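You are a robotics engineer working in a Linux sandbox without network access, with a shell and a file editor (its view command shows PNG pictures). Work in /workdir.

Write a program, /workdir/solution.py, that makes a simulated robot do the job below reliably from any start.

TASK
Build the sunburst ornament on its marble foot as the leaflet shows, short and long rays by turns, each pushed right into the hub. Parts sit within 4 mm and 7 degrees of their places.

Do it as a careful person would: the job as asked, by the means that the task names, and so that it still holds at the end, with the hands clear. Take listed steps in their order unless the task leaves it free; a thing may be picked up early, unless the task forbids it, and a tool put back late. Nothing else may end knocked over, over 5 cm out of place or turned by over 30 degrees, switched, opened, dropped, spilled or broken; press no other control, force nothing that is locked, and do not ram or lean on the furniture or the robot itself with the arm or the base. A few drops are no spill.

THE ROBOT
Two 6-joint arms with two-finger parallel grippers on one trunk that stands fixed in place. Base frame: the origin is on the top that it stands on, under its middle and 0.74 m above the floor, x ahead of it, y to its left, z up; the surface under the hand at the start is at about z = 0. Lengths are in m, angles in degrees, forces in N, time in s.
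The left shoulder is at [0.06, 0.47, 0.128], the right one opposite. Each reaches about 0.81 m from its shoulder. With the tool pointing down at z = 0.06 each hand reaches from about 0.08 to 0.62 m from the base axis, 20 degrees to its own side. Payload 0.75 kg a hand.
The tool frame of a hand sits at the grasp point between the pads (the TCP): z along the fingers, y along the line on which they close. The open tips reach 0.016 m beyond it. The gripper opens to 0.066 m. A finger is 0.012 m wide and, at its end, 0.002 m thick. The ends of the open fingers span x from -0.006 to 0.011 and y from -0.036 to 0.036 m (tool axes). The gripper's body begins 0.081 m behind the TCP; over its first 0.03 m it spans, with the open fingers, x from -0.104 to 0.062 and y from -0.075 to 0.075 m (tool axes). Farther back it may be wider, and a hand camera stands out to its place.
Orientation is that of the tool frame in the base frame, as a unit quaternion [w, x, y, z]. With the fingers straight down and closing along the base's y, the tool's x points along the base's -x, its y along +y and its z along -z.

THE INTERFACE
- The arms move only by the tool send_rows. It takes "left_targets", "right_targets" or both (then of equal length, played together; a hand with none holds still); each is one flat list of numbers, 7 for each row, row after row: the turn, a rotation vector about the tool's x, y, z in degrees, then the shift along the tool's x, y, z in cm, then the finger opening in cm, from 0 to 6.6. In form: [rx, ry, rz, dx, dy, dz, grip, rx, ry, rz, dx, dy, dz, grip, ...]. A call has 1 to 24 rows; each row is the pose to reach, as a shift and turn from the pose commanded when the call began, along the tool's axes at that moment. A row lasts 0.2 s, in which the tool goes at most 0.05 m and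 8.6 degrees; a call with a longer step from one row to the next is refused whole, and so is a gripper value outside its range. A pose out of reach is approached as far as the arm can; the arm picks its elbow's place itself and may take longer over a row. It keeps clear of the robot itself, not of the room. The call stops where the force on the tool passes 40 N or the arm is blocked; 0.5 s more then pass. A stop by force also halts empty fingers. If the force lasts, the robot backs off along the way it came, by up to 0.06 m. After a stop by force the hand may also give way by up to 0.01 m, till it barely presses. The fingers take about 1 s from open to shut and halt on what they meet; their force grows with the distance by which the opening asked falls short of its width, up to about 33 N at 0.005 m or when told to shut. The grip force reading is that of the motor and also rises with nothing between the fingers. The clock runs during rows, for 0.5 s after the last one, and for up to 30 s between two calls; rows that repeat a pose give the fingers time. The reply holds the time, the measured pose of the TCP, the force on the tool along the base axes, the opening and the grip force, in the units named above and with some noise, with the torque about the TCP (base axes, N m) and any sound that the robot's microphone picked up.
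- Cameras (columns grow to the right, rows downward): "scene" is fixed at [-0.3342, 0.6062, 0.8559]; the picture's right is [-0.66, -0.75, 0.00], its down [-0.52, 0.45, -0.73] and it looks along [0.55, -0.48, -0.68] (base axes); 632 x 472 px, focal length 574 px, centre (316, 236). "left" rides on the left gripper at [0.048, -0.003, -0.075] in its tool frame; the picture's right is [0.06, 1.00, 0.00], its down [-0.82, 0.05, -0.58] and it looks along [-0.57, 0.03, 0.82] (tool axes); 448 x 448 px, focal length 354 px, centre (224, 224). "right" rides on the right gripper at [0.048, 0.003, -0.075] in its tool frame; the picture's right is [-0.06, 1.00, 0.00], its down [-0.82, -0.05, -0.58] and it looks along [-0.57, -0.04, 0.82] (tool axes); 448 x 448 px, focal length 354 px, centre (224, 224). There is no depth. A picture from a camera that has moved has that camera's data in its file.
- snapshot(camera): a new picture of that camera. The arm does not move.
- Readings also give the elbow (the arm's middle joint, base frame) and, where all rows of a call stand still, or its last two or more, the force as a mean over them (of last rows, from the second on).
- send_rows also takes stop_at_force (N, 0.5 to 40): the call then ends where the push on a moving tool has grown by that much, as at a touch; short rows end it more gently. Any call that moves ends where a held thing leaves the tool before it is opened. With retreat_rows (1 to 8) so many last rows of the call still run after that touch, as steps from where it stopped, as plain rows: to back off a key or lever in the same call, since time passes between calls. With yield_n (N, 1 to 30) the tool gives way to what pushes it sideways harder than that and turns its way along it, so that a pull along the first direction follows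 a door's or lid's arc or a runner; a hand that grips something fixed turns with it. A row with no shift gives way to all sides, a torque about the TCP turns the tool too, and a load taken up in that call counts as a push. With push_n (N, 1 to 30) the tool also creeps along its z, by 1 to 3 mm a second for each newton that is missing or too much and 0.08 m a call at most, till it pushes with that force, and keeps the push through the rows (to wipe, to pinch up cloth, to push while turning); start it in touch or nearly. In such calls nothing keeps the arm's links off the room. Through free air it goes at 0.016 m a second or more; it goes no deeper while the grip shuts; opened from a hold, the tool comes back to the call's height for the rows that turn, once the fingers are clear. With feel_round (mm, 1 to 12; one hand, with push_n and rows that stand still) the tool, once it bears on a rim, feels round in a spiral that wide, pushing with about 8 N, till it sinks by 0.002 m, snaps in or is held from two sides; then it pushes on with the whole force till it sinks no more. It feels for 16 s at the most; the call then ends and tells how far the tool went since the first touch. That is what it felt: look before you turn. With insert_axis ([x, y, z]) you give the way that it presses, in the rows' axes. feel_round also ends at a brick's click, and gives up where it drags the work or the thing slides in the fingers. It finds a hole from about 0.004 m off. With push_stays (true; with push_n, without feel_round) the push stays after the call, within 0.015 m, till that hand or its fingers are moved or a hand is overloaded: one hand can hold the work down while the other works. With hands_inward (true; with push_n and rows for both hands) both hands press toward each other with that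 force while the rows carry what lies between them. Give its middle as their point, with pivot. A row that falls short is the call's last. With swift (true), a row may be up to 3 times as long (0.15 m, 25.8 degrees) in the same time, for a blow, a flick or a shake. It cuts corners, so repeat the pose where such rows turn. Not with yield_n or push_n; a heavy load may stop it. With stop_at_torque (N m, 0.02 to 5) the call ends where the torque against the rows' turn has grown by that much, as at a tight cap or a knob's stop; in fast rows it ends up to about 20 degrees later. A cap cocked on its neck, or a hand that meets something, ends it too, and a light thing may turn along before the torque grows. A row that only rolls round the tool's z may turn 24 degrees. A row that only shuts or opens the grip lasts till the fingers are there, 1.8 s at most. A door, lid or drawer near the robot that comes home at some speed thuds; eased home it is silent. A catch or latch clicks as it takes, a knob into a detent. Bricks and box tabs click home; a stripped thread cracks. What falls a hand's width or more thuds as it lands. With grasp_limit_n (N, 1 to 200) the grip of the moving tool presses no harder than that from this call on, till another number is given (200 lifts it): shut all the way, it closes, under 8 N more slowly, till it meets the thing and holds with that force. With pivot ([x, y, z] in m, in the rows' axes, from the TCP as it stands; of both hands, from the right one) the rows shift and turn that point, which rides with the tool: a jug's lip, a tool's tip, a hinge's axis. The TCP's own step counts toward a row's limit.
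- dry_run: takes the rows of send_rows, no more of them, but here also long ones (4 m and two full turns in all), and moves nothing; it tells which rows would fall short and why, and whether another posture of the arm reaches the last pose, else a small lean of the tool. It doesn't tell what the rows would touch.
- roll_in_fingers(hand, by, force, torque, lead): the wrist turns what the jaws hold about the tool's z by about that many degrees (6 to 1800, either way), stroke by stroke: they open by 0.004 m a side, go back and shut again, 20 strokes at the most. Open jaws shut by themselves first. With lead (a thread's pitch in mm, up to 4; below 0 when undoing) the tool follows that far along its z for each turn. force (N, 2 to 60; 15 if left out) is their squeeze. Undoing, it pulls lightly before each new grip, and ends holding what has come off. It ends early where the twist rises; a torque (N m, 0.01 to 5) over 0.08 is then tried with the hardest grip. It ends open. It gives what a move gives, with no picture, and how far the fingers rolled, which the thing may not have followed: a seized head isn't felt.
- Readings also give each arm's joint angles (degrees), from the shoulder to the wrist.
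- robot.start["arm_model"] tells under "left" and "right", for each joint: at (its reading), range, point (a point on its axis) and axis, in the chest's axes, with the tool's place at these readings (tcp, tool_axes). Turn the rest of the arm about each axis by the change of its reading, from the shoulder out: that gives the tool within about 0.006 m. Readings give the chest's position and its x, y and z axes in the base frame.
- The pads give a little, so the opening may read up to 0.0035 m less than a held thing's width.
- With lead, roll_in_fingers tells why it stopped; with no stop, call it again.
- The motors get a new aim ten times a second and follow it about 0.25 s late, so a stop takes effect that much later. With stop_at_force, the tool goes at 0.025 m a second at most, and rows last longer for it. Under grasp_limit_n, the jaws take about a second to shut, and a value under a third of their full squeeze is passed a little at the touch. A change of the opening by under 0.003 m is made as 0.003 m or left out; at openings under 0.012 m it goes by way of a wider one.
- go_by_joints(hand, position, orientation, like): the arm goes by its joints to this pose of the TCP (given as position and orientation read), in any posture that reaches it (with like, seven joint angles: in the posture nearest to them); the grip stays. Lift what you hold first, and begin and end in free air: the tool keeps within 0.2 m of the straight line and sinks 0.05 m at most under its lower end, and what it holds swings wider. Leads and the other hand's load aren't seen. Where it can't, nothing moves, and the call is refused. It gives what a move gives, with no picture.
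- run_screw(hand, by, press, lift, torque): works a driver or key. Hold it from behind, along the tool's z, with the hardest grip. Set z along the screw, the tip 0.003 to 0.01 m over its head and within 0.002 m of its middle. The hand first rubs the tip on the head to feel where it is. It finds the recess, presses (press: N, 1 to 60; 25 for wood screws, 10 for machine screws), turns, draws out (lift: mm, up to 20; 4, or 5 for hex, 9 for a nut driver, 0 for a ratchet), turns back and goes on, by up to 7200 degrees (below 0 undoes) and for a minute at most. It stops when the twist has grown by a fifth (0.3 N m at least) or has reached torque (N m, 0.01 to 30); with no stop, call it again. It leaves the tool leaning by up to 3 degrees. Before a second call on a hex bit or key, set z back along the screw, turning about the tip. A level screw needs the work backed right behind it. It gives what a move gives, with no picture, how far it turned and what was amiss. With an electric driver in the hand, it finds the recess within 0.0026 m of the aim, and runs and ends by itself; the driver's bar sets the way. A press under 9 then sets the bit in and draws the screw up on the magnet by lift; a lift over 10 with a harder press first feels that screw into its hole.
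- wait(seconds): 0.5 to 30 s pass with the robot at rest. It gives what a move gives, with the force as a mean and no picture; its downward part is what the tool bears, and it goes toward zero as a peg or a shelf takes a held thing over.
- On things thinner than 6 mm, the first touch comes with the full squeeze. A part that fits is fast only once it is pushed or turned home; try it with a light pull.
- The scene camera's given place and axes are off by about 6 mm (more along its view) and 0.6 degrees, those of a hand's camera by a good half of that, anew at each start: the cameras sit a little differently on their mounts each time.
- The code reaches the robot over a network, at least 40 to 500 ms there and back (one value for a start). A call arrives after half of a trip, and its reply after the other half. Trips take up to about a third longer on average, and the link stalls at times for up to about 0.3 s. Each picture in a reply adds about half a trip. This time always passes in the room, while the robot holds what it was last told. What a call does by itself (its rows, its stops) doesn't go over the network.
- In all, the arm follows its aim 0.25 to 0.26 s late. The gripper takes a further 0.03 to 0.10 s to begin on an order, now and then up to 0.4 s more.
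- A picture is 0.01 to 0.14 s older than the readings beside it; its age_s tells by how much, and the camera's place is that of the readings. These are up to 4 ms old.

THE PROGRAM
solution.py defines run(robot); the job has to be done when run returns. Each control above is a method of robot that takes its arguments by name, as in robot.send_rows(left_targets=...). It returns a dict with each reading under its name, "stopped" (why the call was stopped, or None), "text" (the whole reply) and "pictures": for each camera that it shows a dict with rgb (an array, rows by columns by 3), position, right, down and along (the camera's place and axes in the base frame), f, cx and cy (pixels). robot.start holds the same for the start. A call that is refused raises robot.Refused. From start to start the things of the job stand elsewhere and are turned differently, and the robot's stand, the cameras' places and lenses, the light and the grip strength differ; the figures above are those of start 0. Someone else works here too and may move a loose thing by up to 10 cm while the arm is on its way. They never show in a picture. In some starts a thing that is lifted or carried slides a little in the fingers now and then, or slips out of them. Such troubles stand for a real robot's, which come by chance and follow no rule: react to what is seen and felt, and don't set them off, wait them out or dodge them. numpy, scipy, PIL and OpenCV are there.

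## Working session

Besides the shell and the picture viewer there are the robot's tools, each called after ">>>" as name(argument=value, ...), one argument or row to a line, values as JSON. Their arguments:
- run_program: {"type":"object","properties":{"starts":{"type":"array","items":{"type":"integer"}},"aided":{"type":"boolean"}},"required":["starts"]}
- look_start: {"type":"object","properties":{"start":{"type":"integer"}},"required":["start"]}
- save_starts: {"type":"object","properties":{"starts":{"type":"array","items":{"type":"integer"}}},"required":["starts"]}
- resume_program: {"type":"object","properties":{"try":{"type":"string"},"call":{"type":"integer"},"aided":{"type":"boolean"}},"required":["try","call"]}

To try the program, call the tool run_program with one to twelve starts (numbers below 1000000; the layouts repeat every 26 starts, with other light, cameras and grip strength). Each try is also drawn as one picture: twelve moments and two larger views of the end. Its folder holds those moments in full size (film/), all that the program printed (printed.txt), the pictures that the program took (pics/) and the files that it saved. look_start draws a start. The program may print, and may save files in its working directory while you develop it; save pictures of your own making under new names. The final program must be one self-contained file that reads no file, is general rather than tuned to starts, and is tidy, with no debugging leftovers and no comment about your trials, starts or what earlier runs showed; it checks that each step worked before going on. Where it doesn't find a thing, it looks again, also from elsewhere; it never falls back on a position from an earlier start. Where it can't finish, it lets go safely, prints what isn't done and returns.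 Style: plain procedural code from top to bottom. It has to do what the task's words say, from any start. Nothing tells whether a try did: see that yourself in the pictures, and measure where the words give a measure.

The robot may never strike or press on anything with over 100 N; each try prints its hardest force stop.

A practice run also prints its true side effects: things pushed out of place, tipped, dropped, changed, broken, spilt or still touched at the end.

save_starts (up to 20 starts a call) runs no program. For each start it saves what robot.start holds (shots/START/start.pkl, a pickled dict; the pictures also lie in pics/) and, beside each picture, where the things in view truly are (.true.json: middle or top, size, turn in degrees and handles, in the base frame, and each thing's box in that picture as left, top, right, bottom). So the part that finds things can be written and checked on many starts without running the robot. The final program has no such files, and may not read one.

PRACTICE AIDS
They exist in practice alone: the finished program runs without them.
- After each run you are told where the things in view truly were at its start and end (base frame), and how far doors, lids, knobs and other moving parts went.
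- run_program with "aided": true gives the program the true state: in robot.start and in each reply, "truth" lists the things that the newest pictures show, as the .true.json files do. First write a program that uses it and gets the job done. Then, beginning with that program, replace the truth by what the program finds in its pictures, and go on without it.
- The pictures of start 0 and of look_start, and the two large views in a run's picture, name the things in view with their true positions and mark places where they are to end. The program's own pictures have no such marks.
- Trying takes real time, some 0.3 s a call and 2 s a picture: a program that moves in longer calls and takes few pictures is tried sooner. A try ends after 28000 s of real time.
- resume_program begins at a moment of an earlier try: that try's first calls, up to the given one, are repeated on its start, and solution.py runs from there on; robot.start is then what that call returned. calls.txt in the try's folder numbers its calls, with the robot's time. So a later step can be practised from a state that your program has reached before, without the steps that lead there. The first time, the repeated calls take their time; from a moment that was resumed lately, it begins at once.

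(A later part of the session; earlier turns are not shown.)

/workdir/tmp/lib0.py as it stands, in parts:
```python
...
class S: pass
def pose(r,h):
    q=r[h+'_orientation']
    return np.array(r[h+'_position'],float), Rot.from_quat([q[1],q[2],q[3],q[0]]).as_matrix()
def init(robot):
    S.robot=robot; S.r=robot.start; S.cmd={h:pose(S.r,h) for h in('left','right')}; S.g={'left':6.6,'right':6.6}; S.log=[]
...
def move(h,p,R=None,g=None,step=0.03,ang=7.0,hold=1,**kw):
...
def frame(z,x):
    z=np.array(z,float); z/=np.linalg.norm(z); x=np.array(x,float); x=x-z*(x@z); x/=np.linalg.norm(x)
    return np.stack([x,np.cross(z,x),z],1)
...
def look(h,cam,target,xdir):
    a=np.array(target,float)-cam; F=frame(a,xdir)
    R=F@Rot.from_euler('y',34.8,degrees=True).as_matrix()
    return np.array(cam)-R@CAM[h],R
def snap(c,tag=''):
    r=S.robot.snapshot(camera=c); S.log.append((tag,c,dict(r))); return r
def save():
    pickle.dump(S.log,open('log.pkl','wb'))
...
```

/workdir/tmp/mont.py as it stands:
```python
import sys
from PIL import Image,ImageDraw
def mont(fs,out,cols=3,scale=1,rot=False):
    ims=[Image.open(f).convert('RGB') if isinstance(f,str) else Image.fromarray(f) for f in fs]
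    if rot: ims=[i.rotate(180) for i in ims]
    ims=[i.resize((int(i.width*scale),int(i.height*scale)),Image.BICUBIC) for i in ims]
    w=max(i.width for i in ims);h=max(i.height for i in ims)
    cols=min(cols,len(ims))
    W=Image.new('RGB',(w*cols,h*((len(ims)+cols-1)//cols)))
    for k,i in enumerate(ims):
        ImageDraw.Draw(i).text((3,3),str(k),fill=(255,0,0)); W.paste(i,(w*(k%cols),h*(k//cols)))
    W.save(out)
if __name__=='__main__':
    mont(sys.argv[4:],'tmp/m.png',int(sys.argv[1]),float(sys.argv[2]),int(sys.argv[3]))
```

View /workdir/tmp/m.png

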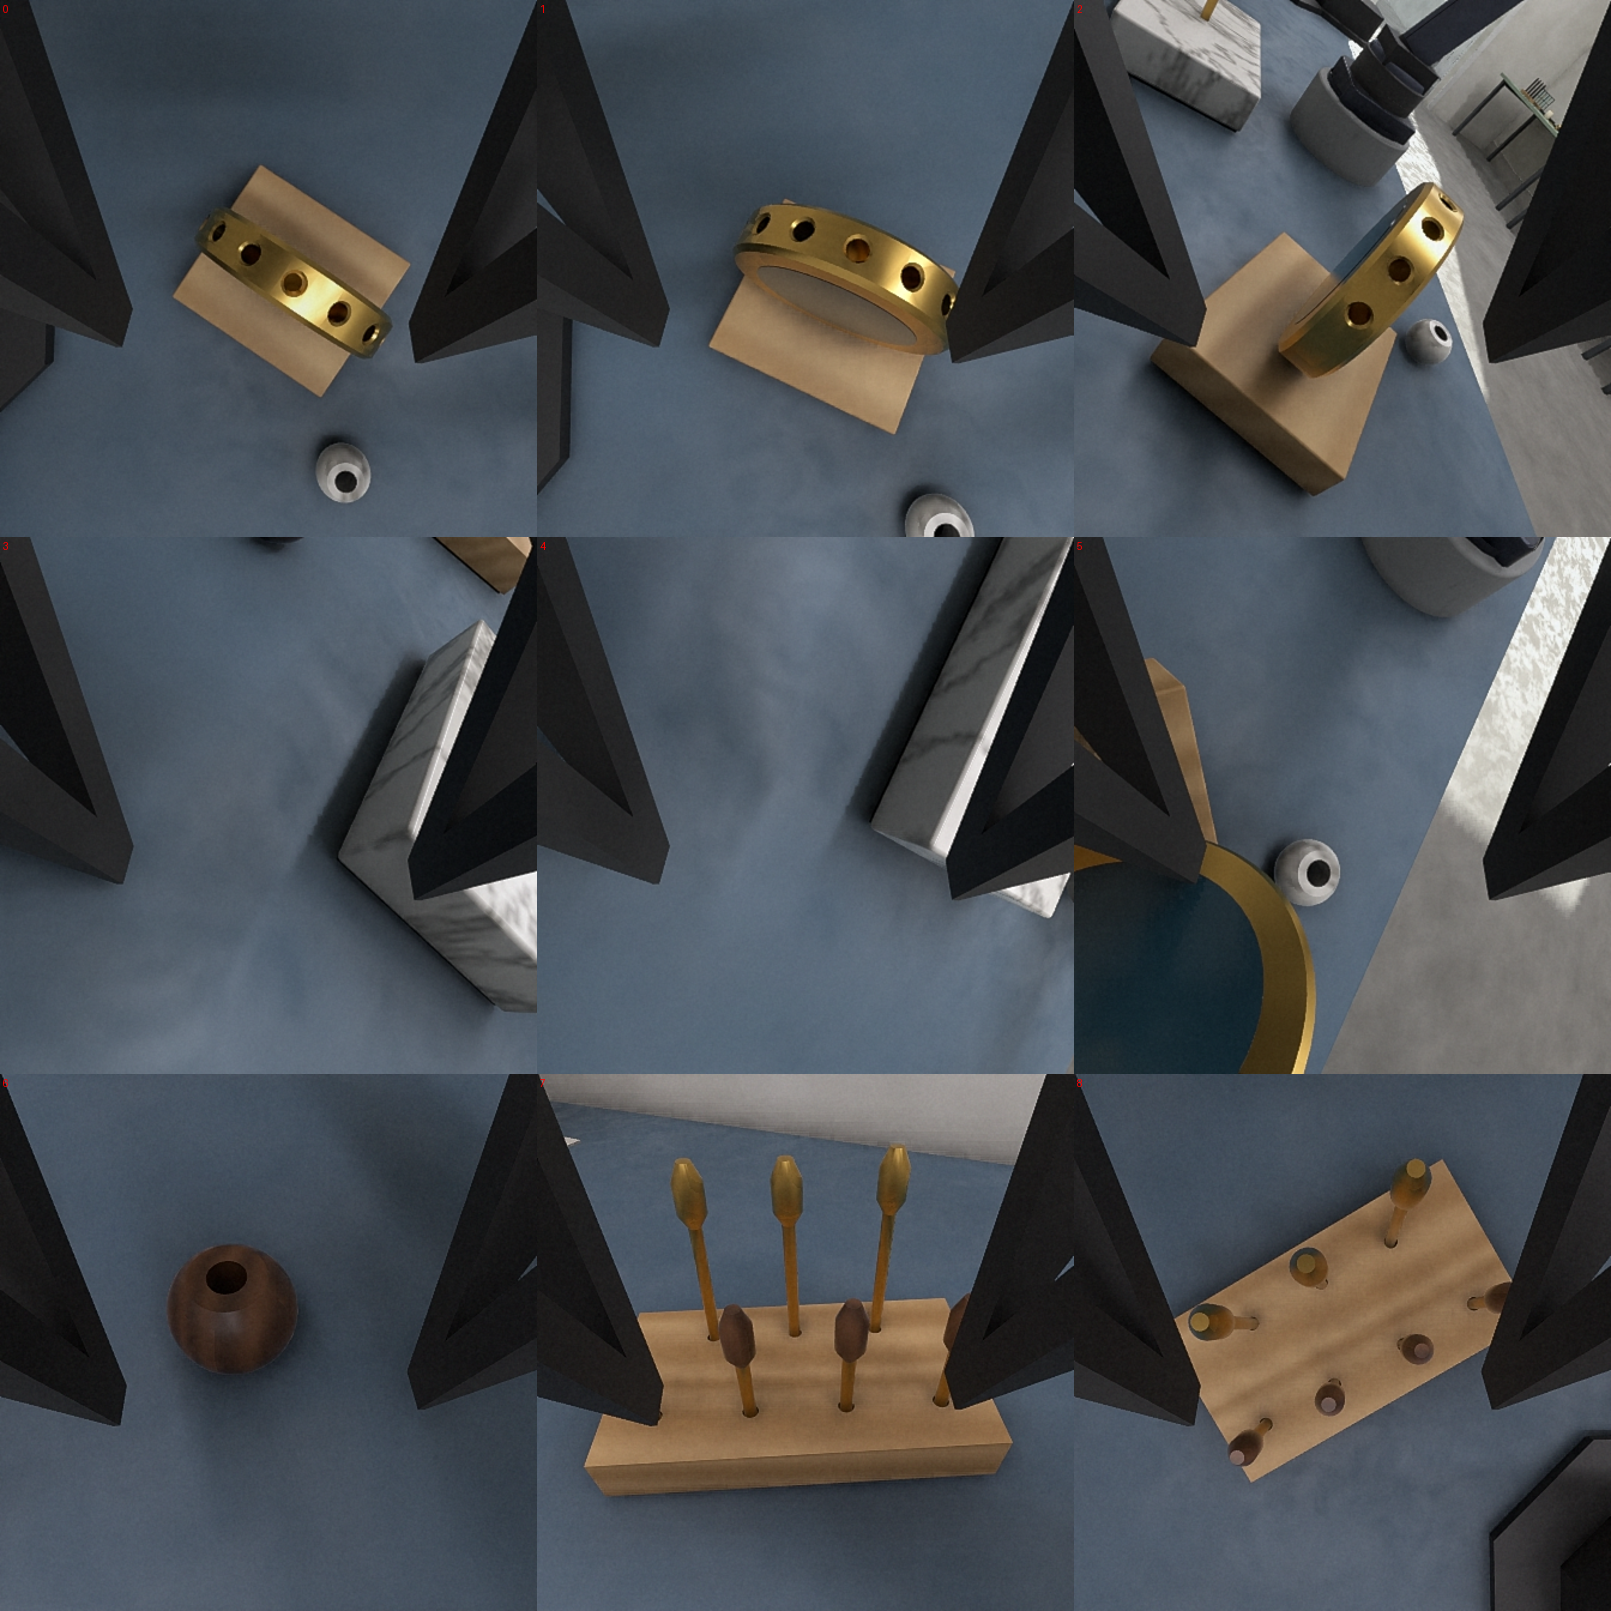

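```bash
cd /workdir; cat > tmp/kin.py <<'E'
import numpy as np
from scipy.spatial.transform import Rotation as Rot
BASE={'left':np.array([0.06,0.47,0.128]),'right':np.array([0.06,-0.47,0.128])}
LO=np.radians([-175,-104,2,-175,-105,-175]); HI=np.radians([175,70,178,175,126,175])
def rx(a): c,s=np.cos(a),np.sin(a); return np.array([[1,0,0],[0,c,-s],[0,s,c]])
def ry(a): c,s=np.cos(a),np.sin(a); return np.array([[c,0,s],[0,1,0],[-s,0,c]])
def rz(a): c,s=np.cos(a),np.sin(a); return np.array([[c,-s,0],[s,c,0],[0,0,1]])
TOOL=np.array([[0,0,1.],[0,1,0],[-1,0,0]])
L1=np.array([0.0596,0,0.3]); L2=0.3; L3=0.1997
def joints(r,h):
    a=np.radians(np.array(r[h+'_joint angles'],float))[[0,1,3,4,5,6]]
    if h=='left': a[[0,3,5]]*=-1
    return a
def chain(h,q):
    R1=rz(q[0]); R2=R1@ry(q[1]); e=BASE[h]+R2@L1
    R3=R2@ry(q[2]-np.pi/2); w=e+R3[:,0]*L2
    R4=R3@rx(q[3]); R5=R4@ry(q[4]); R6=R5@rx(q[5])
    p=w+R6[:,0]*L3
    axes=np.array([[0,0,1.],R1[:,1],R1[:,1],R3[:,0],R4[:,1],R5[:,0]]); pts=np.array([BASE[h],BASE[h],e,w,w,w])
    return p,R6@TOOL,axes,pts
def fk(h,q): return chain(h,q)[:2]
def jac(h,q):
    p,R,a,c=chain(h,q); return np.vstack([np.cross(a,p-c).T,a.T])
def ik(h,p,R,flip=False):
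    w=p-R[:,2]*L3-BASE[h]; q0=np.arctan2(w[1],w[0]); r=np.hypot(w[0],w[1]); d=np.linalg.norm(w); l1=np.linalg.norm(L1)
    if d>l1+L2-1e-4 or d<0.05: return None
    el=np.arctan2(w[2],r)+np.arccos((l1*l1+d*d-L2*L2)/(2*l1*d))
    q1=np.arctan2(L1[2],L1[0])-el
    pitch=-np.arctan2(w[2]-l1*np.sin(el),r-l1*np.cos(el))
    M=(rz(q0)@ry(pitch)).T@R@TOOL.T
    s=-1 if flip else 1
    q4=s*np.arccos(np.clip(M[0,0],-1,1)); q3=np.arctan2(s*M[1,0],-s*M[2,0]); q5=np.arctan2(s*M[0,1],s*M[0,2])
    q=np.array([q0,q1,pitch-q1+np.pi/2,q3,q4,q5])
    return q if np.all(q>LO) and np.all(q<HI) else None
E
cat > tmp/t.py <<'E'
import sys; sys.path.insert(0,'tmp')
from kin import *; from lib0 import pose
import pickle
L=pickle.load(open('runs/005_start0/log.pkl','rb'))
for tag,h,r in L:
    if tag!='move': continue
    q=joints(r,h); p,R=pose(r,h); p1,R1=fk(h,q)
    q2=ik(h,p,R)
    print(h,np.degrees(q),1000*(p1-p),np.degrees(Rot.from_matrix(R1@R.T).as_rotvec()),np.degrees(q2-q))
print(L[1][2]['pictures']['left'].keys(),{k:v for k,v in L[1][2]['pictures']['left'].items() if k!='rgb'})
for i in range(0,len(L),2):
    h=L[i][1]; p,R=pose(L[i][2],h); c=L[i+1][2]['pictures'][h]
    print(h,R.T@(c['position']-p),R.T@c['right'],R.T@c['down'],R.T@c['along'])
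E
python3 tmp/t.py
```

```text
left [-63.  -14.5 128.5 -29.6  83.8 -55.1] [-0.2884 -0.1938 -0.0249] [ 0.035   0.0646 -0.0597] [ 0.0618 -0.0744  0.0384  0.039  -0.0288 -0.0009]
left [-76.5 -20.8 132.3 -18.1  74.4 -60.7] [ 0.1143 -0.382   0.0753] [-0.0065  0.0489  0.0004] [-0.0464 -0.0825  0.0721  0.0454 -0.0137 -0.0618]
left [-43.5 -11.9 139.  -30.2  78.6  67.1] [-0.0815 -0.216   0.2265] [ 0.037  -0.0135 -0.1957] [ 0.1348 -0.0501  0.1139 -0.0691 -0.0821  0.0173]
left [-53.   28.2  95.6 -30.7  75.3  24.6] [0.5342 0.0463 0.0279] [ 0.0222  0.0283 -0.0708] [-0.0542 -0.0812  0.1402 -0.0498 -0.1363 -0.0474]
left [-57.5  58.1  46.6 -22.4 125.3  13.8] [0.2815 0.016  0.0359] [-0.0318 -0.013  -0.0146] [-0.0219 -0.0169  0.0568 -0.0258 -0.0197 -0.0389]
left [-76.7   0.6 125.7 -35.2  79.2   7.8] [0.2193 0.0395 0.2173] [ 0.0219  0.0121 -0.1149] [-0.0209 -0.0286  0.078  -0.0654 -0.1254 -0.0512]
right [62.1 30.3 81.6 -1.3 73.6 -8.9] [-0.354  -0.0938 -0.1824] [-0.1714  0.0392  0.1653] [-0.0574 -0.0785  0.0859  0.0569 -0.1753  0.0907]
right [ 63.5 -40.9 145.   -9.   64.8  38.2] [0.0775 0.102  0.2876] [ 0.006  -0.0276  0.1329] [ 0.0163  0.0166  0.0441 -0.0102 -0.0208  0.1595]
right [ 33.   -1.3 109.7  18.4 101.1  31.6] [ 0.3927 -0.0754 -0.2235] [-0.0647  0.0878 -0.0416] [ 0.0557 -0.1236  0.0664  0.0094 -0.0527 -0.0056]
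dict_keys(['position', 'right', 'down', 'along', 'f', 'cx', 'cy', 'age_s', 'rgb']) {'position': array([0.0677, 0.2379, 0.2338]), 'right': array([-0.0517,  0.998 ,  0.0367]), 'down': array([0.9983, 0.0506, 0.03  ]), 'along': array([ 0.0281,  0.0382, -0.9989]), 'f': 353.9, 'cx': 224.0, 'cy': 224.0, 'age_s': 0.09}
left [ 0.048  -0.0039 -0.0748] [ 0.0609  0.9982 -0.0008] [-0.8164  0.0493 -0.5754] [-0.5743  0.0357  0.8179]
left [ 0.0477 -0.0035 -0.0751] [ 0.0604  0.9981 -0.0006] [-0.8165  0.0491 -0.5753] [-0.5742  0.0353  0.818 ]
left [ 0.0472 -0.0032 -0.075 ] [0.0594 0.9983 0.0001] [-0.8179  0.0487 -0.5733] [-0.5723  0.0339  0.8193]
left [ 0.0472 -0.0031 -0.0751] [0.0602 0.9982 0.0005] [-0.8167  0.0496 -0.5749] [-0.5739  0.0343  0.8182]
left [ 0.0479 -0.0033 -0.0753] [ 0.0606  0.9982 -0.    ] [-0.8163  0.0496 -0.5756] [-0.5745  0.0349  0.8177]
left [ 0.0474 -0.0031 -0.075 ] [0.0603 0.9982 0.0002] [-0.8164  0.0495 -0.5754] [-0.5744  0.0345  0.8179]
right [ 0.048   0.0031 -0.0746] [-0.0588  0.9983  0.0008] [-0.8173 -0.0476 -0.5743] [-0.5733 -0.0345  0.8187]
right [ 0.0482  0.0026 -0.0745] [-0.0582  0.9983  0.0002] [-0.8163 -0.0475 -0.5757] [-0.5748 -0.0338  0.8177]
right [ 0.0477  0.0029 -0.0748] [-0.0602  0.9981 -0.0001] [-0.8166 -0.0493 -0.5751] [-0.5741 -0.0346  0.8181]
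```

```bash
cd /workdir; cat > tmp/lib1.py <<'E'
def goq(h,q1,g=None,hold=2,speed=1.0):
    """joint-space line from the commanded pose"""
    p0,R0=S.cmd[h]; qm=joints(S.r,h); q0=ik(h,p0,R0,qm[4]<0)
    if q0 is None: q0=qm
    g=S.g[h] if g is None else g
    P=[fk(h,q0+(q1-q0)*s) for s in np.linspace(0,1,201)]
    c=np.cumsum([0]+[max(np.linalg.norm(a[0]-b[0])/0.04,np.degrees(Rot.from_matrix(a[1].T@b[1]).magnitude())/7.5) for a,b in zip(P,P[1:])])/speed
    n=max(1,int(np.ceil(c[-1]))); ss=np.interp(np.linspace(0,c[-1],n+1)[1:],c,np.linspace(0,1,201))
    W=[fk(h,q0+(q1-q0)*s) for s in ss]; W+=[W[-1]]*hold
    while W:
        part,W=W[:20],W[20:]; p0,R0=S.cmd[h]; rows=[]
        for p,R in part: rows+=list(Rot.from_matrix(R0.T@R).as_rotvec(degrees=True))+list(100*R0.T@(p-p0))+[g]
        S.r=S.robot.send_rows(**{h+'_targets':[float(x) for x in rows]}); S.cmd[h]=part[-1]; S.g[h]=g
        if S.r['stopped'] or 'out of reach' in S.r['text']:
            print('TROUBLE',S.r['stopped'],[l for l in S.r['text'].split('\n') if 'reach' in l]); S.cmd[h]=pose(S.r,h); return False
    return True
GP=np.array([[x,y,z] for x in(-0.104,-0.02,0.062) for y in(-0.075,0,0.075) for z in(-0.081,-0.13)]+[[0,y,z] for y in(-0.04,0.04) for z in(0.016,-0.04)])
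def clear(h,q):
    p,R=fk(h,q); P=p+GP@R.T
    if P[:,2].min()<0.145: return False
    if np.any((P[:,0]>0.30)&(P[:,1]>0.1)&(P[:,2]<0.30)): return False
    if np.any(np.hypot(P[:,0]+0.2*P[:,2],P[:,1])<0.06): return False
    if np.any(np.hypot(P[:,0]-0.06,P[:,1]-BASE[h][1])<0.14): return False
    return True
def pathclear(h,q0,q1): return all(clear(h,q0+(q1-q0)*s) for s in np.linspace(0.1,1,15))
E
cat > tmp/e3.py <<'E'
def run(robot):
    init(robot); rng=np.random.default_rng(1)
    move('left',S.cmd['left'][0]+[-0.03,0,0.1])
    PARK={h:ik(h,np.array([0.30,s*0.42,0.33]),frame([0,0,-1],[-1,0,0])) for h,s in(('left',1),('right',-1))}
    goq('left',PARK['left']); goq('right',PARK['right'])
    T={t['name']:t for t in robot.start['truth']}
    foot=np.array(T['marble foot']['centre']) if 'marble foot' in T else np.array([0.14,0,0.05]); foot[2]=0.03
    for h,s in(('left',1),('right',-1)):
        q=ik(h,np.array([0.2,s*0.2,0.28]),frame([0,0,-1],[0,s,0])); goq(h,q); qh=q
        n=0
        while n<30:
            d=rng.normal(size=3); d[2]=abs(d[2])+0.3; d/=np.linalg.norm(d)
            cam=foot+d*rng.uniform(0.2,0.32)
            p,R=look(h,cam,foot+rng.normal(size=3)*0.01,rng.normal(size=3)+[0,0,-0.5])
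            q1=ik(h,p,R)
            if q1 is None or q1[4]<0.2 or not pathclear(h,q,q1): continue
            ok=goq(h,q1); q=joints(S.r,h)
            r=snap(h,'cal'); S.log[-1][2].update(move=dict(S.r),qc=q1,ok=ok); n+=1
        goq(h,qh); goq(h,PARK[h])
    save()
E
cat tmp/kin.py tmp/lib0.py tmp/lib1.py tmp/e3.py > solution.py
```

```text
(no output)
```

>>> run_program(
  starts=[0,21],
  aided=true,
)

```text
start 0: the program ran to its end; ended at 260 s after 147 calls; force stops 0; side effects: none; picture: runs/006_start0/film.png
truly, at the start (base frame, m): large bead middle [0.284, -0.04, 0.016], turned -83.0 degrees; small bead middle [-0.032, 0.208, 0.011], turned -84.0 degrees; round hub middle [0.067, 0.238, 0.064], turned -122.0 degrees; short ray middle [0.181, -0.237, 0.049], turned -61.0 degrees; long ray middle [0.237, -0.234, 0.066], turned -61.0 degrees; short ray middle [0.202, -0.276, 0.049], turned -61.0 degrees; long ray middle [0.256, -0.271, 0.066], turned -61.0 degrees; short ray middle [0.223, -0.315, 0.049], turned -61.0 degrees; long ray middle [0.281, -0.309, 0.066], turned -61.0 degrees; short ray middle [0.244, -0.353, 0.049], turned -61.0 degrees; leaflet middle [0.409, 0.375, 0.133], turned -92.0 degrees; ray holder middle [0.235, -0.283, 0.014], turned -61.0 degrees; marble foot middle [0.14, 0.0, 0.053], turned -90.0 degrees; hub holder middle [0.067, 0.238, 0.019], turned -122.0 degrees
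truly, at the end (base frame, m): large bead middle [0.284, -0.04, 0.016], turned -83.0 degrees; small bead middle [-0.032, 0.208, 0.011], turned -84.0 degrees; round hub middle [0.067, 0.238, 0.064], turned -122.0 degrees; short ray middle [0.181, -0.237, 0.049], turned -61.0 degrees; long ray middle [0.237, -0.234, 0.066], turned -61.0 degrees; short ray middle [0.202, -0.276, 0.049], turned -61.0 degrees; long ray middle [0.256, -0.271, 0.066], turned -61.0 degrees; short ray middle [0.223, -0.315, 0.049], turned -61.0 degrees; long ray middle [0.281, -0.309, 0.066], turned -61.0 degrees; short ray middle [0.244, -0.353, 0.049], turned -61.0 degrees; leaflet middle [0.409, 0.375, 0.133], turned -92.0 degrees; ray holder middle [0.235, -0.283, 0.014], turned -61.0 degrees; hub holder middle [0.067, 0.238, 0.019], turned -122.0 degrees
 (row 1: the arm would meet the robot's body; short by 0.004 m and 5.0 degrees)"]
TROUBLE None ["left hand out of reach, approached as far as the arm can: row 3 (row 3: the arm would meet the robot's body; short by 0.02 m and 8.0 degrees)"]
TROUBLE None ["left hand out of reach, approached as far as the arm can: row 3 (row 3: the arm would meet the robot's body; short by 0.004 m and 4.0 degrees)"]
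TROUBLE None ["left hand out of reach, approached as far as the arm can: row 10 (row 10: the arm would meet the robot's body; short by 0.004 m and 4.0 degrees)"]
TROUBLE None ["left hand out of reach, approached as far as the arm can: row 2 (row 2: the arm would meet the robot's body; short by 0.002 m and 4.0 degrees)"]
TROUBLE None ["left hand out of reach, approached as far as the arm can: row 1 (row 1: the arm would meet the robot's body; short by 0.005 m and 7.0 degrees)"]
TROUBLE None ["left hand out of reach, approached as far as the arm can: row 4 (row 4: the arm would meet the robot's body; short by 0.009 m and 5.0 degrees)"]
TROUBLE None ["left hand out of reach, approached as far as the arm can: row 7 (row 7: the arm would meet the robot's body; short by 0.004 m and 4.0 degrees)"]
TROUBLE None ['left hand out of reach, approached as far as the arm can: row 6 (row 6: joint 5 at its end (1 is at the shoulder); short by 0.003 m and 1.0 degrees)']
TROUBLE None ["right hand out of reach, approached as far as the arm can: row 10 (row 10: the arm would meet the robot's body; short by 0.004 m and 1.0 degrees)"]
TROUBLE None ["right hand out of reach, approached as far as the arm can: row 5 (row 5: the arm would meet the robot's body; short by 0.018 m and 6.0 degrees)"]
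TROUBLE None ["right hand out of reach, approached as far as the arm can: row 2 (row 2: the arm would meet the robot's body; short by 0.022 m and 4.0 degrees)"]
TROUBLE None ["right hand out of reach, approached as far as the arm can: row 12 (row 12: the arm would meet the robot's body; short by 0.003 m and 6.0 degrees)"]
TROUBLE None ["right hand out of reach, approached as far as the arm can: row 6 (row 6: the arm would meet the robot's body; short by 0.014 m and 9.0 degrees)"]
TROUBLE None ["right hand out of reach, approached as far as the arm can: row 3 (row 3: the arm would meet the robot's body; short by 0.011 m and 8.0 degrees)"]
TROUBLE None ["right hand out of reach, approached as far as the arm can: row 4 (row 4: the arm would meet the robot's body; short by 0.014 m and 3.0 degrees)"]

start 21: the program crashed; ended at 1 s after 2 calls; force stops 0; side effects: none; picture: runs/006_start21/film.png
truly, at the start (base frame, m): large bead middle [0.164, -0.133, 0.016], turned -73.0 degrees; small bead middle [0.053, 0.119, 0.011], turned -4.0 degrees; round hub middle [0.161, 0.278, 0.064], turned -56.0 degrees; short ray middle [0.181, -0.206, 0.049], turned -96.0 degrees; long ray middle [0.229, -0.235, 0.066], turned -96.0 degrees; short ray middle [0.177, -0.25, 0.049], turned -96.0 degrees; long ray middle [0.224, -0.277, 0.066], turned -96.0 degrees; short ray middle [0.172, -0.294, 0.049], turned -96.0 degrees; long ray middle [0.223, -0.322, 0.066], turned -96.0 degrees; short ray middle [0.167, -0.337, 0.049], turned -96.0 degrees; marble foot middle [0.14, 0.0, 0.053], turned -90.0 degrees; ray holder middle [0.2, -0.275, 0.014], turned -96.0 degrees; hub holder middle [0.161, 0.278, 0.019], turned -56.0 degrees; leaflet middle [0.409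, 0.382, 0.133], turned -78.0 degrees
truly, at the end (base frame, m): large bead middle [0.164, -0.133, 0.016], turned -73.0 degrees; small bead middle [0.053, 0.119, 0.011], turned -4.0 degrees; round hub middle [0.161, 0.278, 0.064], turned -56.0 degrees; short ray middle [0.181, -0.206, 0.049], turned -96.0 degrees; long ray middle [0.229, -0.235, 0.066], turned -96.0 degrees; short ray middle [0.177, -0.25, 0.049], turned -96.0 degrees; long ray middle [0.224, -0.277, 0.066], turned -96.0 degrees; short ray middle [0.172, -0.294, 0.049], turned -96.0 degrees; long ray middle [0.223, -0.322, 0.066], turned -96.0 degrees; short ray middle [0.167, -0.337, 0.049], turned -96.0 degrees; marble foot middle [0.14, 0.0, 0.053], turned -90.0 degrees; ray holder middle [0.2, -0.275, 0.014], turned -96.0 degrees; hub holder middle [0.161, 0.278, 0.019], turned -56.0 degrees; leaflet middle [0.409, 0.382, 0.133], turned -78.0 degrees
Traceback (most recent call last):
  File "solution.py", line 104, in run
    goq('left',PARK['left']); goq('right',PARK['right'])
    ~~~^^^^^^^^^^^^^^^^^^^^^
  File "solution.py", line 87, in goq
    S.r=S.robot.send_rows(**{h+'_targets':[float(x) for x in rows]}); S.cmd[h]=part[-1]; S.g[h]=g
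        ~~~~~~~~~~~~~~~~~^^^^^^^^^^^^^^^^^^^^^^^^^^^^^^^^^^^^^^^^^^^
Refused: row 1 steps farther than a row can; nothing moved
```

```bash
cd /workdir; cat > tmp/t.py <<'E'
import sys; sys.path.insert(0,'tmp')
from mont import mont
import pickle,numpy as np
L=pickle.load(open('runs/005_start0/log.pkl','rb'))
ims=[r['pictures'][h]['rgb'][::-1,::-1] for t,h,r in L if t!='move']
L2=pickle.load(open('runs/006_start0/log.pkl','rb'))
I2=[r['pictures'][h]['rgb'][::-1,::-1] for t,h,r in L2]
mont([ims[1][150:310,150:350],ims[2][130:330,150:350],ims[7][50:250,100:300],I2[3][124:324,124:324],I2[35][124:324,124:324],I2[45][124:324,124:324]],'tmp/m.png',3,2.7)
E
python3 tmp/t.py
```

```text
(no output)
```

View /workdir/tmp/m.png

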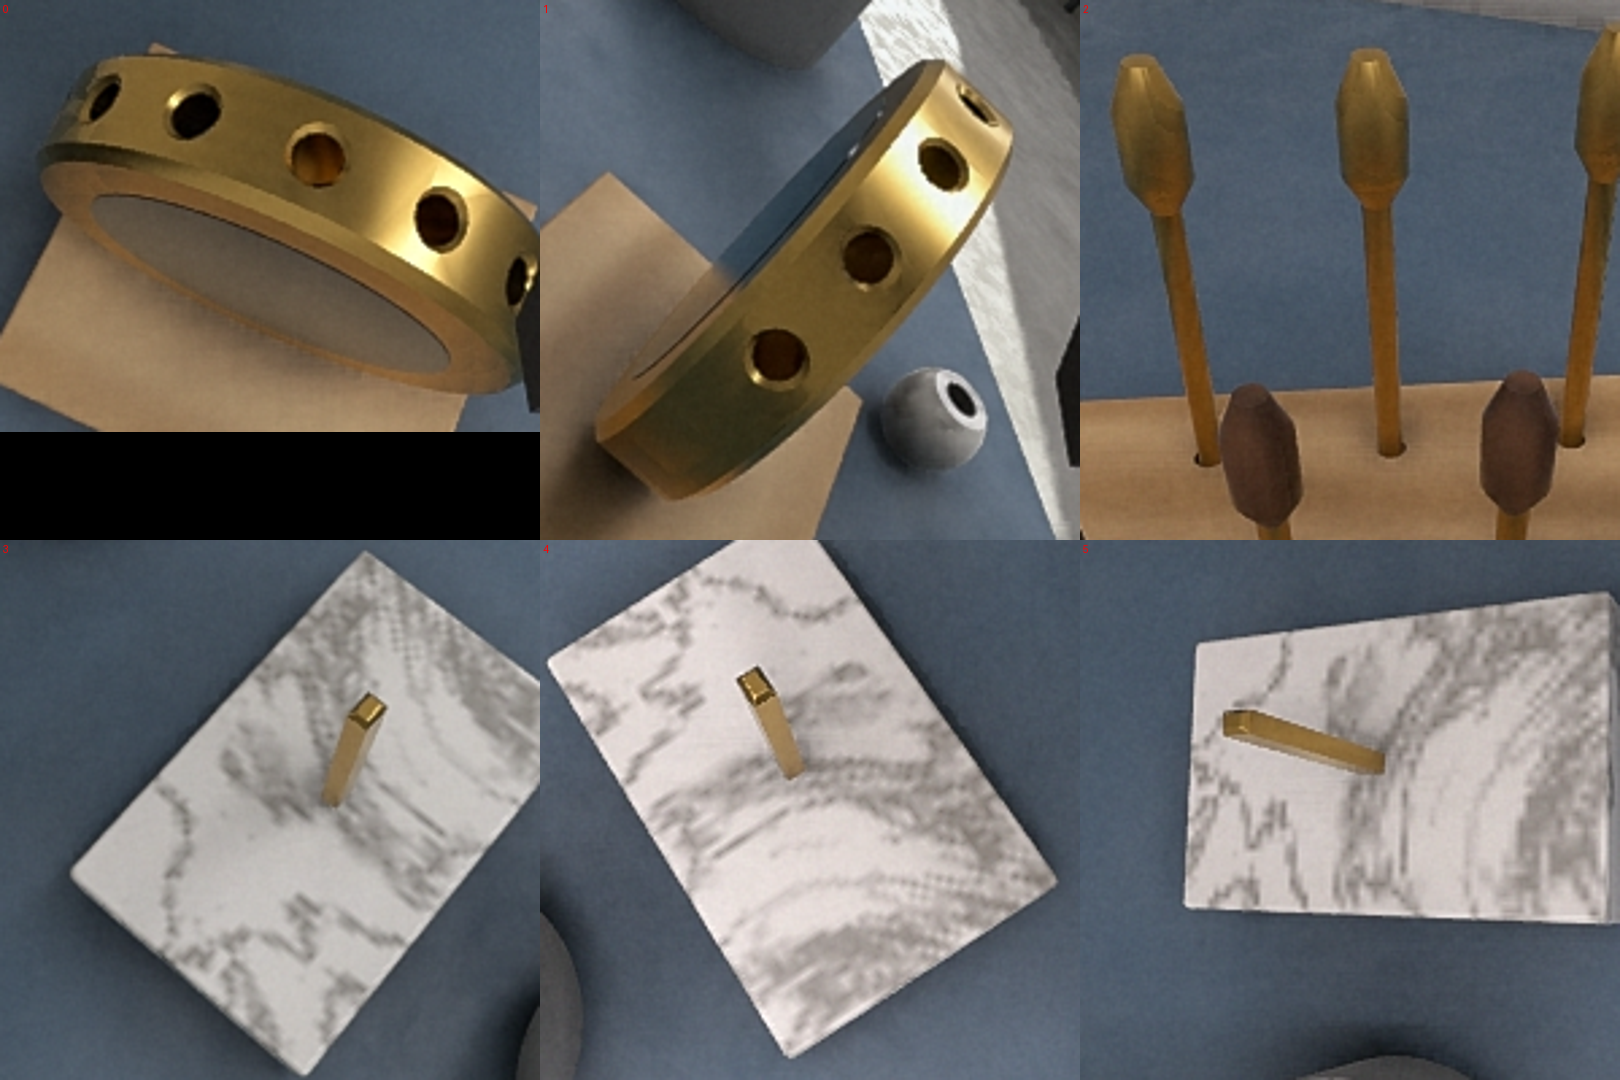

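```bash
cd /workdir; cat > tmp/vis0.py <<'E'
import numpy as np, cv2
from scipy.spatial.transform import Rotation as Rot
from scipy.ndimage import map_coordinates
from kin import *
def camof(c):
    R=np.stack([c['right'],c['down'],c['along']],1); u,_,v=np.linalg.svd(R)
    return np.array(c['position'],float),u@v
def proj(c,t,R,P):
    X=(P-t)@R; return X[...,:2]/X[...,2:]*c['f']+[c['cx']-0.5,c['cy']-0.5]
def line(a,b,step=0.003,trim=0.002):
    L=np.linalg.norm(b-a); n=max(2,int(L/step)); s=np.linspace(trim/L,1-trim/L,n)[:,None]
    return a+(b-a)*s,np.tile((b-a)/L,(n,1))
def box_edges(eye,lo,hi,step=0.003,bottom=True):
    P=[];T=[];K=[]
    B=[np.array(lo,float),np.array(hi,float)]
    front=[[eye[a]<lo[a],eye[a]>hi[a]] for a in range(3)]
    for a in range(3):
        b,c=(a+1)%3,(a+2)%3
        for i in(0,1):
            for j in(0,1):
                k=int(front[b][i])+int(front[c][j])
                if k==0: continue
                p=np.zeros(3);p[b]=B[i][b];p[c]=B[j][c];q=p.copy();p[a]=lo[a];q[a]=hi[a]
                bot=a!=2 and p[2]==lo[2]
                if bot and not bottom: continue
                x,t=line(p,q,step);P.append(x);T.append(t);K+=[k+2*bot]*len(x)
    return np.vstack(P),np.vstack(T),np.array(K)
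def profile(img,uv,n,r,step=0.5,wide=1.2):
    s=np.arange(-r-1,r+1.01,step); t=np.stack([-n[:,1],n[:,0]],1); acc=0
    for w in(-wide,0,wide):
        X=(uv[:,None]+s[None,:,None]*n[:,None]+w*t[:,None]).astype(np.float32)
        acc=acc+cv2.remap(img,X[...,0],X[...,1],cv2.INTER_LINEAR,borderMode=cv2.BORDER_REPLICATE)
    acc=acc/3
    return s[1:-1],np.linalg.norm(acc[:,2:]-acc[:,:-2],axis=2),acc[:,1:-1]
def peaks(s,g,sig):
    ok=(g[:,1:-1]>=g[:,:-2])&(g[:,1:-1]>g[:,2:])
    sc=np.where(ok,np.sqrt(g[:,1:-1])*np.exp(-0.5*(s[1:-1]/sig)**2),0); k=sc.argmax(1)+1; i=np.arange(len(g))
    a,b,c=g[i,k-1],g[i,k],g[i,k+1]; d=0.5*(a-c)/np.minimum(a-2*b+c,-1e-6)
    return s[k]+np.clip(d,-1,1)*(s[1]-s[0]),np.where(sc.max(1)>0,b,0)
def prep(rgb): return cv2.GaussianBlur(rgb.astype(np.float32),(0,0),0.6)
def draw(rgb,uvs,scale=2,cols=None):
    im=cv2.resize(np.ascontiguousarray(rgb),None,fx=scale,fy=scale,interpolation=cv2.INTER_CUBIC)
    for k,uv in enumerate(uvs):
        col=[(0,255,0),(255,0,0),(0,255,255),(255,0,255)][k%4]
        for u,v in uv:
            x,y=int(round((u+0.5)*scale-0.5)),int(round((v+0.5)*scale-0.5))
            if 0<=x<im.shape[1]-1 and 0<=y<im.shape[0]-1: im[y:y+2,x:x+2]=col
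    return im
E
cat > tmp/cal1.py <<'E'
import sys; sys.path.insert(0,'tmp')
from vis0 import *; from mont import mont
import pickle
np.set_printoptions(precision=2,suppress=True,linewidth=170)
def fingermask(ims):
    m=np.median(np.array([cv2.cvtColor(i,cv2.COLOR_RGB2GRAY) for i in ims]),0)
    M=(m<0.55*np.median(m)).astype(np.uint8); return cv2.dilate(M,np.ones((7,7)))>0
def model(eye,things,hf=0.03):
    out=[]
    for k,(c,yaw,lo,hi) in enumerate(things):
        R=rz(yaw); c=np.array([c[0],c[1],0]); P,T,K=box_edges(R.T@(eye-c),lo,hi)
        out.append((P@R.T+c,T@R.T,K,np.full(len(K),k)))
    return [np.concatenate(x) for x in zip(*out)]
def things_of(T,hf=0.03):
    f=T['marble foot']; th=[(f['centre'],np.radians(f['yaw']),[-.07,-.045,0],[.07,.045,hf]),(f['centre'],np.radians(f['yaw']),[-.0045,-.0033,hf],[.0045,.0033,0.103])]
    f=T['ray holder']; th.append((f['centre'],np.radians(f['yaw']),[-.09,-.05,0],[.09,.05,0.028]))
    f=T['hub holder']; th.append((f['centre'],np.radians(f['yaw']),[-.045,-.04,0],[.045,.04,0.023]))
    return th
def normals(c,t,R,P,T):
    uv=proj(c,t,R,P); d=proj(c,t,R,P+1e-4*T)-uv; d/=np.linalg.norm(d,axis=1,keepdims=True)+1e-12
    return uv,np.stack([-d[:,1],d[:,0]],1)
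def inside(uv,M,P,t,R):
    ok=(uv[:,0]>3)&(uv[:,0]<444)&(uv[:,1]>3)&(uv[:,1]<444)&((P-t)@R[:,2]>0.02); i=np.clip(uv,0,447).astype(int)
    return ok&~M[i[:,1],i[:,0]]
def fit(c,th,M):
    t,R=camof(c); img=prep(c['rgb']); t0,R0=t,R
    gx=cv2.Sobel(img,-1,1,0);gy=cv2.Sobel(img,-1,0,1)
    G=[np.sqrt(cv2.GaussianBlur(np.linalg.norm(gx*np.cos(a)+gy*np.sin(a),axis=2),(0,0),1.5))*~M for a in np.arange(8)*np.pi/8]
    G=[np.pad(g-cv2.blur(g,(15,15)),100) for g in G]
    best=(-1e9,)
    for roll in np.radians(np.arange(-6,6.1,1.5)):
      for dz in(-0.01,0,0.01):
        R1=R@rz(roll); t1=t+R[:,2]*dz; P,T,K,I=model(t1,th[:2]); uv,n=normals(c,t1,R1,P,T)
        b=np.round(np.arctan2(n[:,1],n[:,0])/(np.pi/8)).astype(int)%8; S=0
        for (u,v),k in zip(np.round(uv).astype(int),b):
            if -40<u<488 and -40<v<488: S=S+G[k][v+45:v+156,u+45:u+156]
        j=np.unravel_index(np.argmax(S),S.shape)
        if S[j]>best[0]: best=(S[j],t1,R1@Rot.from_rotvec([(j[0]-55)/c['f'],-(j[1]-55)/c['f'],0]).as_matrix())
    _,t,R=best
    for it,r in enumerate([6,5,4,3,3,2,2,2]):
        P,T,K,I=model(t,th if it>2 else th[:2]); uv,n=normals(c,t,R,P,T); ok=inside(uv,M,P,t,R)
        P,T,K,I,uv,n=[x[ok] for x in(P,T,K,I,uv,n)]
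        s,g,_=profile(img,uv,n,r); d,st=peaks(s,g,r); w=(st>6)*np.where(K>=3,0.3,1)*np.where(K==2,0.5,1)*np.where(I>=2,0.3,1)
        J=np.stack([((proj(c,t+e[:3],Rot.from_rotvec(e[3:]).as_matrix()@R,P)-uv)*n).sum(1)/1e-5 for e in np.eye(6)*1e-5],1)
        x=np.zeros(6)
        for k in range(5):
            ww=w/(1+((d-J@x)/(0.25*r))**2)**2; x=np.linalg.solve(J.T@(J*ww[:,None])+np.eye(6)*50,J.T@(ww*d))
        t=t+x[:3];R=Rot.from_rotvec(x[3:]).as_matrix()@R
    good=(np.abs(d-J@x)<0.7)&(st>6)
    return t,R,dict(uv=uv+n*d[:,None],n=n,P=P,K=K,I=I,st=st,good=good,uv0=uv)
if __name__=='__main__':
    L=pickle.load(open(sys.argv[1]+'/log.pkl','rb')); T={}
    for _,h,r in L: T.update({t['name']:t for t in r['truth']})
    th=things_of(T); MM={h:fingermask([r['pictures'][h]['rgb'] for _,hh,r in L if hh==h]) for h in('left','right')}
    out=[];ims=[]
    for _,h,r in L:
        c=r['pictures'][h]; t,R,D=fit(c,th,MM[h]); t0,R0=camof(c); q=joints(r['move'],h)
        out.append((h,c,t,R,D,r))
        ims.append(draw(c['rgb'],[D['uv0'][D['good']],D['uv0'][~D['good']]],1))
        if len(out)%3==0: print(h[0],np.degrees(q).round(),'dt',1000*(t-t0),'drot(cam)',Rot.from_matrix(R0.T@R).as_rotvec(degrees=True),D['good'][D['I']<2].mean().round(2))
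    pickle.dump((out,th),open(sys.argv[1]+'/fit.pkl','wb'))
    mont(ims[::10],'tmp/m.png',3,1)
E
time python3 tmp/cal1.py runs/006_start0
```

```text
l [-70.  23.  64. -20. 108. -31.] dt [ 2.5   5.03 -1.92] drot(cam) [ 0.65 -0.59  1.51] 0.84
l [-69.   8.  82.  -8.  61. 165.] dt [ 6.3  -1.65 -6.  ] drot(cam) [-2.45 -0.28  1.04] 0.86
l [-77.   9.  86.   8.  64. 132.] dt [ 6.02  0.64 -6.13] drot(cam) [-2.19 -1.2   0.56] 0.83
l [-74.   4.  88.  10.  78.  76.] dt [ 4.89  3.57 -4.1 ] drot(cam) [-0.69 -1.81  0.37] 0.78
l [ -65.   28.   52.  -40.  102. -100.] dt [ 6.5   1.63 -2.46] drot(cam) [0.42 0.95 2.11] 0.82
l [-77.  42.  34.  -0. 108.  44.] dt [ 3.96  3.82 -2.1 ] drot(cam) [ 0.24 -1.55  0.91] 0.7
l [ -75.   23.   60.  -25.   85. -118.] dt [ 3.88  1.84 -4.19] drot(cam) [-0.44  0.88  2.05] 0.84
l [-74.  29.  50.  12.  99. 114.] dt [ 5.24  0.28 -4.76] drot(cam) [-1.61 -1.9   0.76] 0.85
l [-68.  29.  60. -14. 109.  12.] dt [ 7.87  5.43 -3.26] drot(cam) [ 0.48 -2.26  0.66] 0.81
l [-68.  24.  70. -23. 103. -23.] dt [ 2.55  5.52 -1.54] drot(cam) [ 0.59 -0.75  1.3 ] 0.65
r [  68.   20.   64.    7.   76. -155.] dt [ 6.87 -2.77 -4.83] drot(cam) [-1.7  -1.26 -2.18] 0.82
r [ 76.  28.  56.  10. 116.  20.] dt [ 6.97 -5.99 -0.31] drot(cam) [ 2.31  3.46 -1.26] 0.88
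r [ 67.   3. 103.  43.  57.  89.] dt [ 5.81 -2.47  1.73] drot(cam) [ 3.09 -0.44 -0.87] 0.85
r [49. 14. 85. 57. 90. 76.] dt [ 7.78 -4.34  4.08] drot(cam) [ 3.72  0.92 -1.71] 0.8
r [ 77. -11. 115.  12.  63.  18.] dt [ 2.51 -2.28 -0.21] drot(cam) [2.29 1.49 0.6 ] 0.72
r [ 77.  18.  71.  -6.  93. -50.] dt [ 8.   -5.86 -6.05] drot(cam) [-1.49  3.27  0.14] 0.83
r [  58.    1.   98.   12.   63. -115.] dt [ 6.1   0.39 -3.55] drot(cam) [-2.1   0.52 -0.54] 0.81
r [65. 15. 73. 36. 86. 99.] dt [ 0.11 -6.98  2.31] drot(cam) [ 2.73  0.73 -2.19] 0.89
r [ 53.  33.  58.  46. 114.  38.] dt [ 6.33 -4.9   3.66] drot(cam) [ 2.66  2.72 -1.75] 0.77
r [  77.   15.   71.   -0.   72. -158.] dt [11.12 -1.34 -6.64] drot(cam) [-2.24 -1.85 -1.95] 0.78
real	0m21.088s
user	0m18.504s
sys	0m2.712s
```

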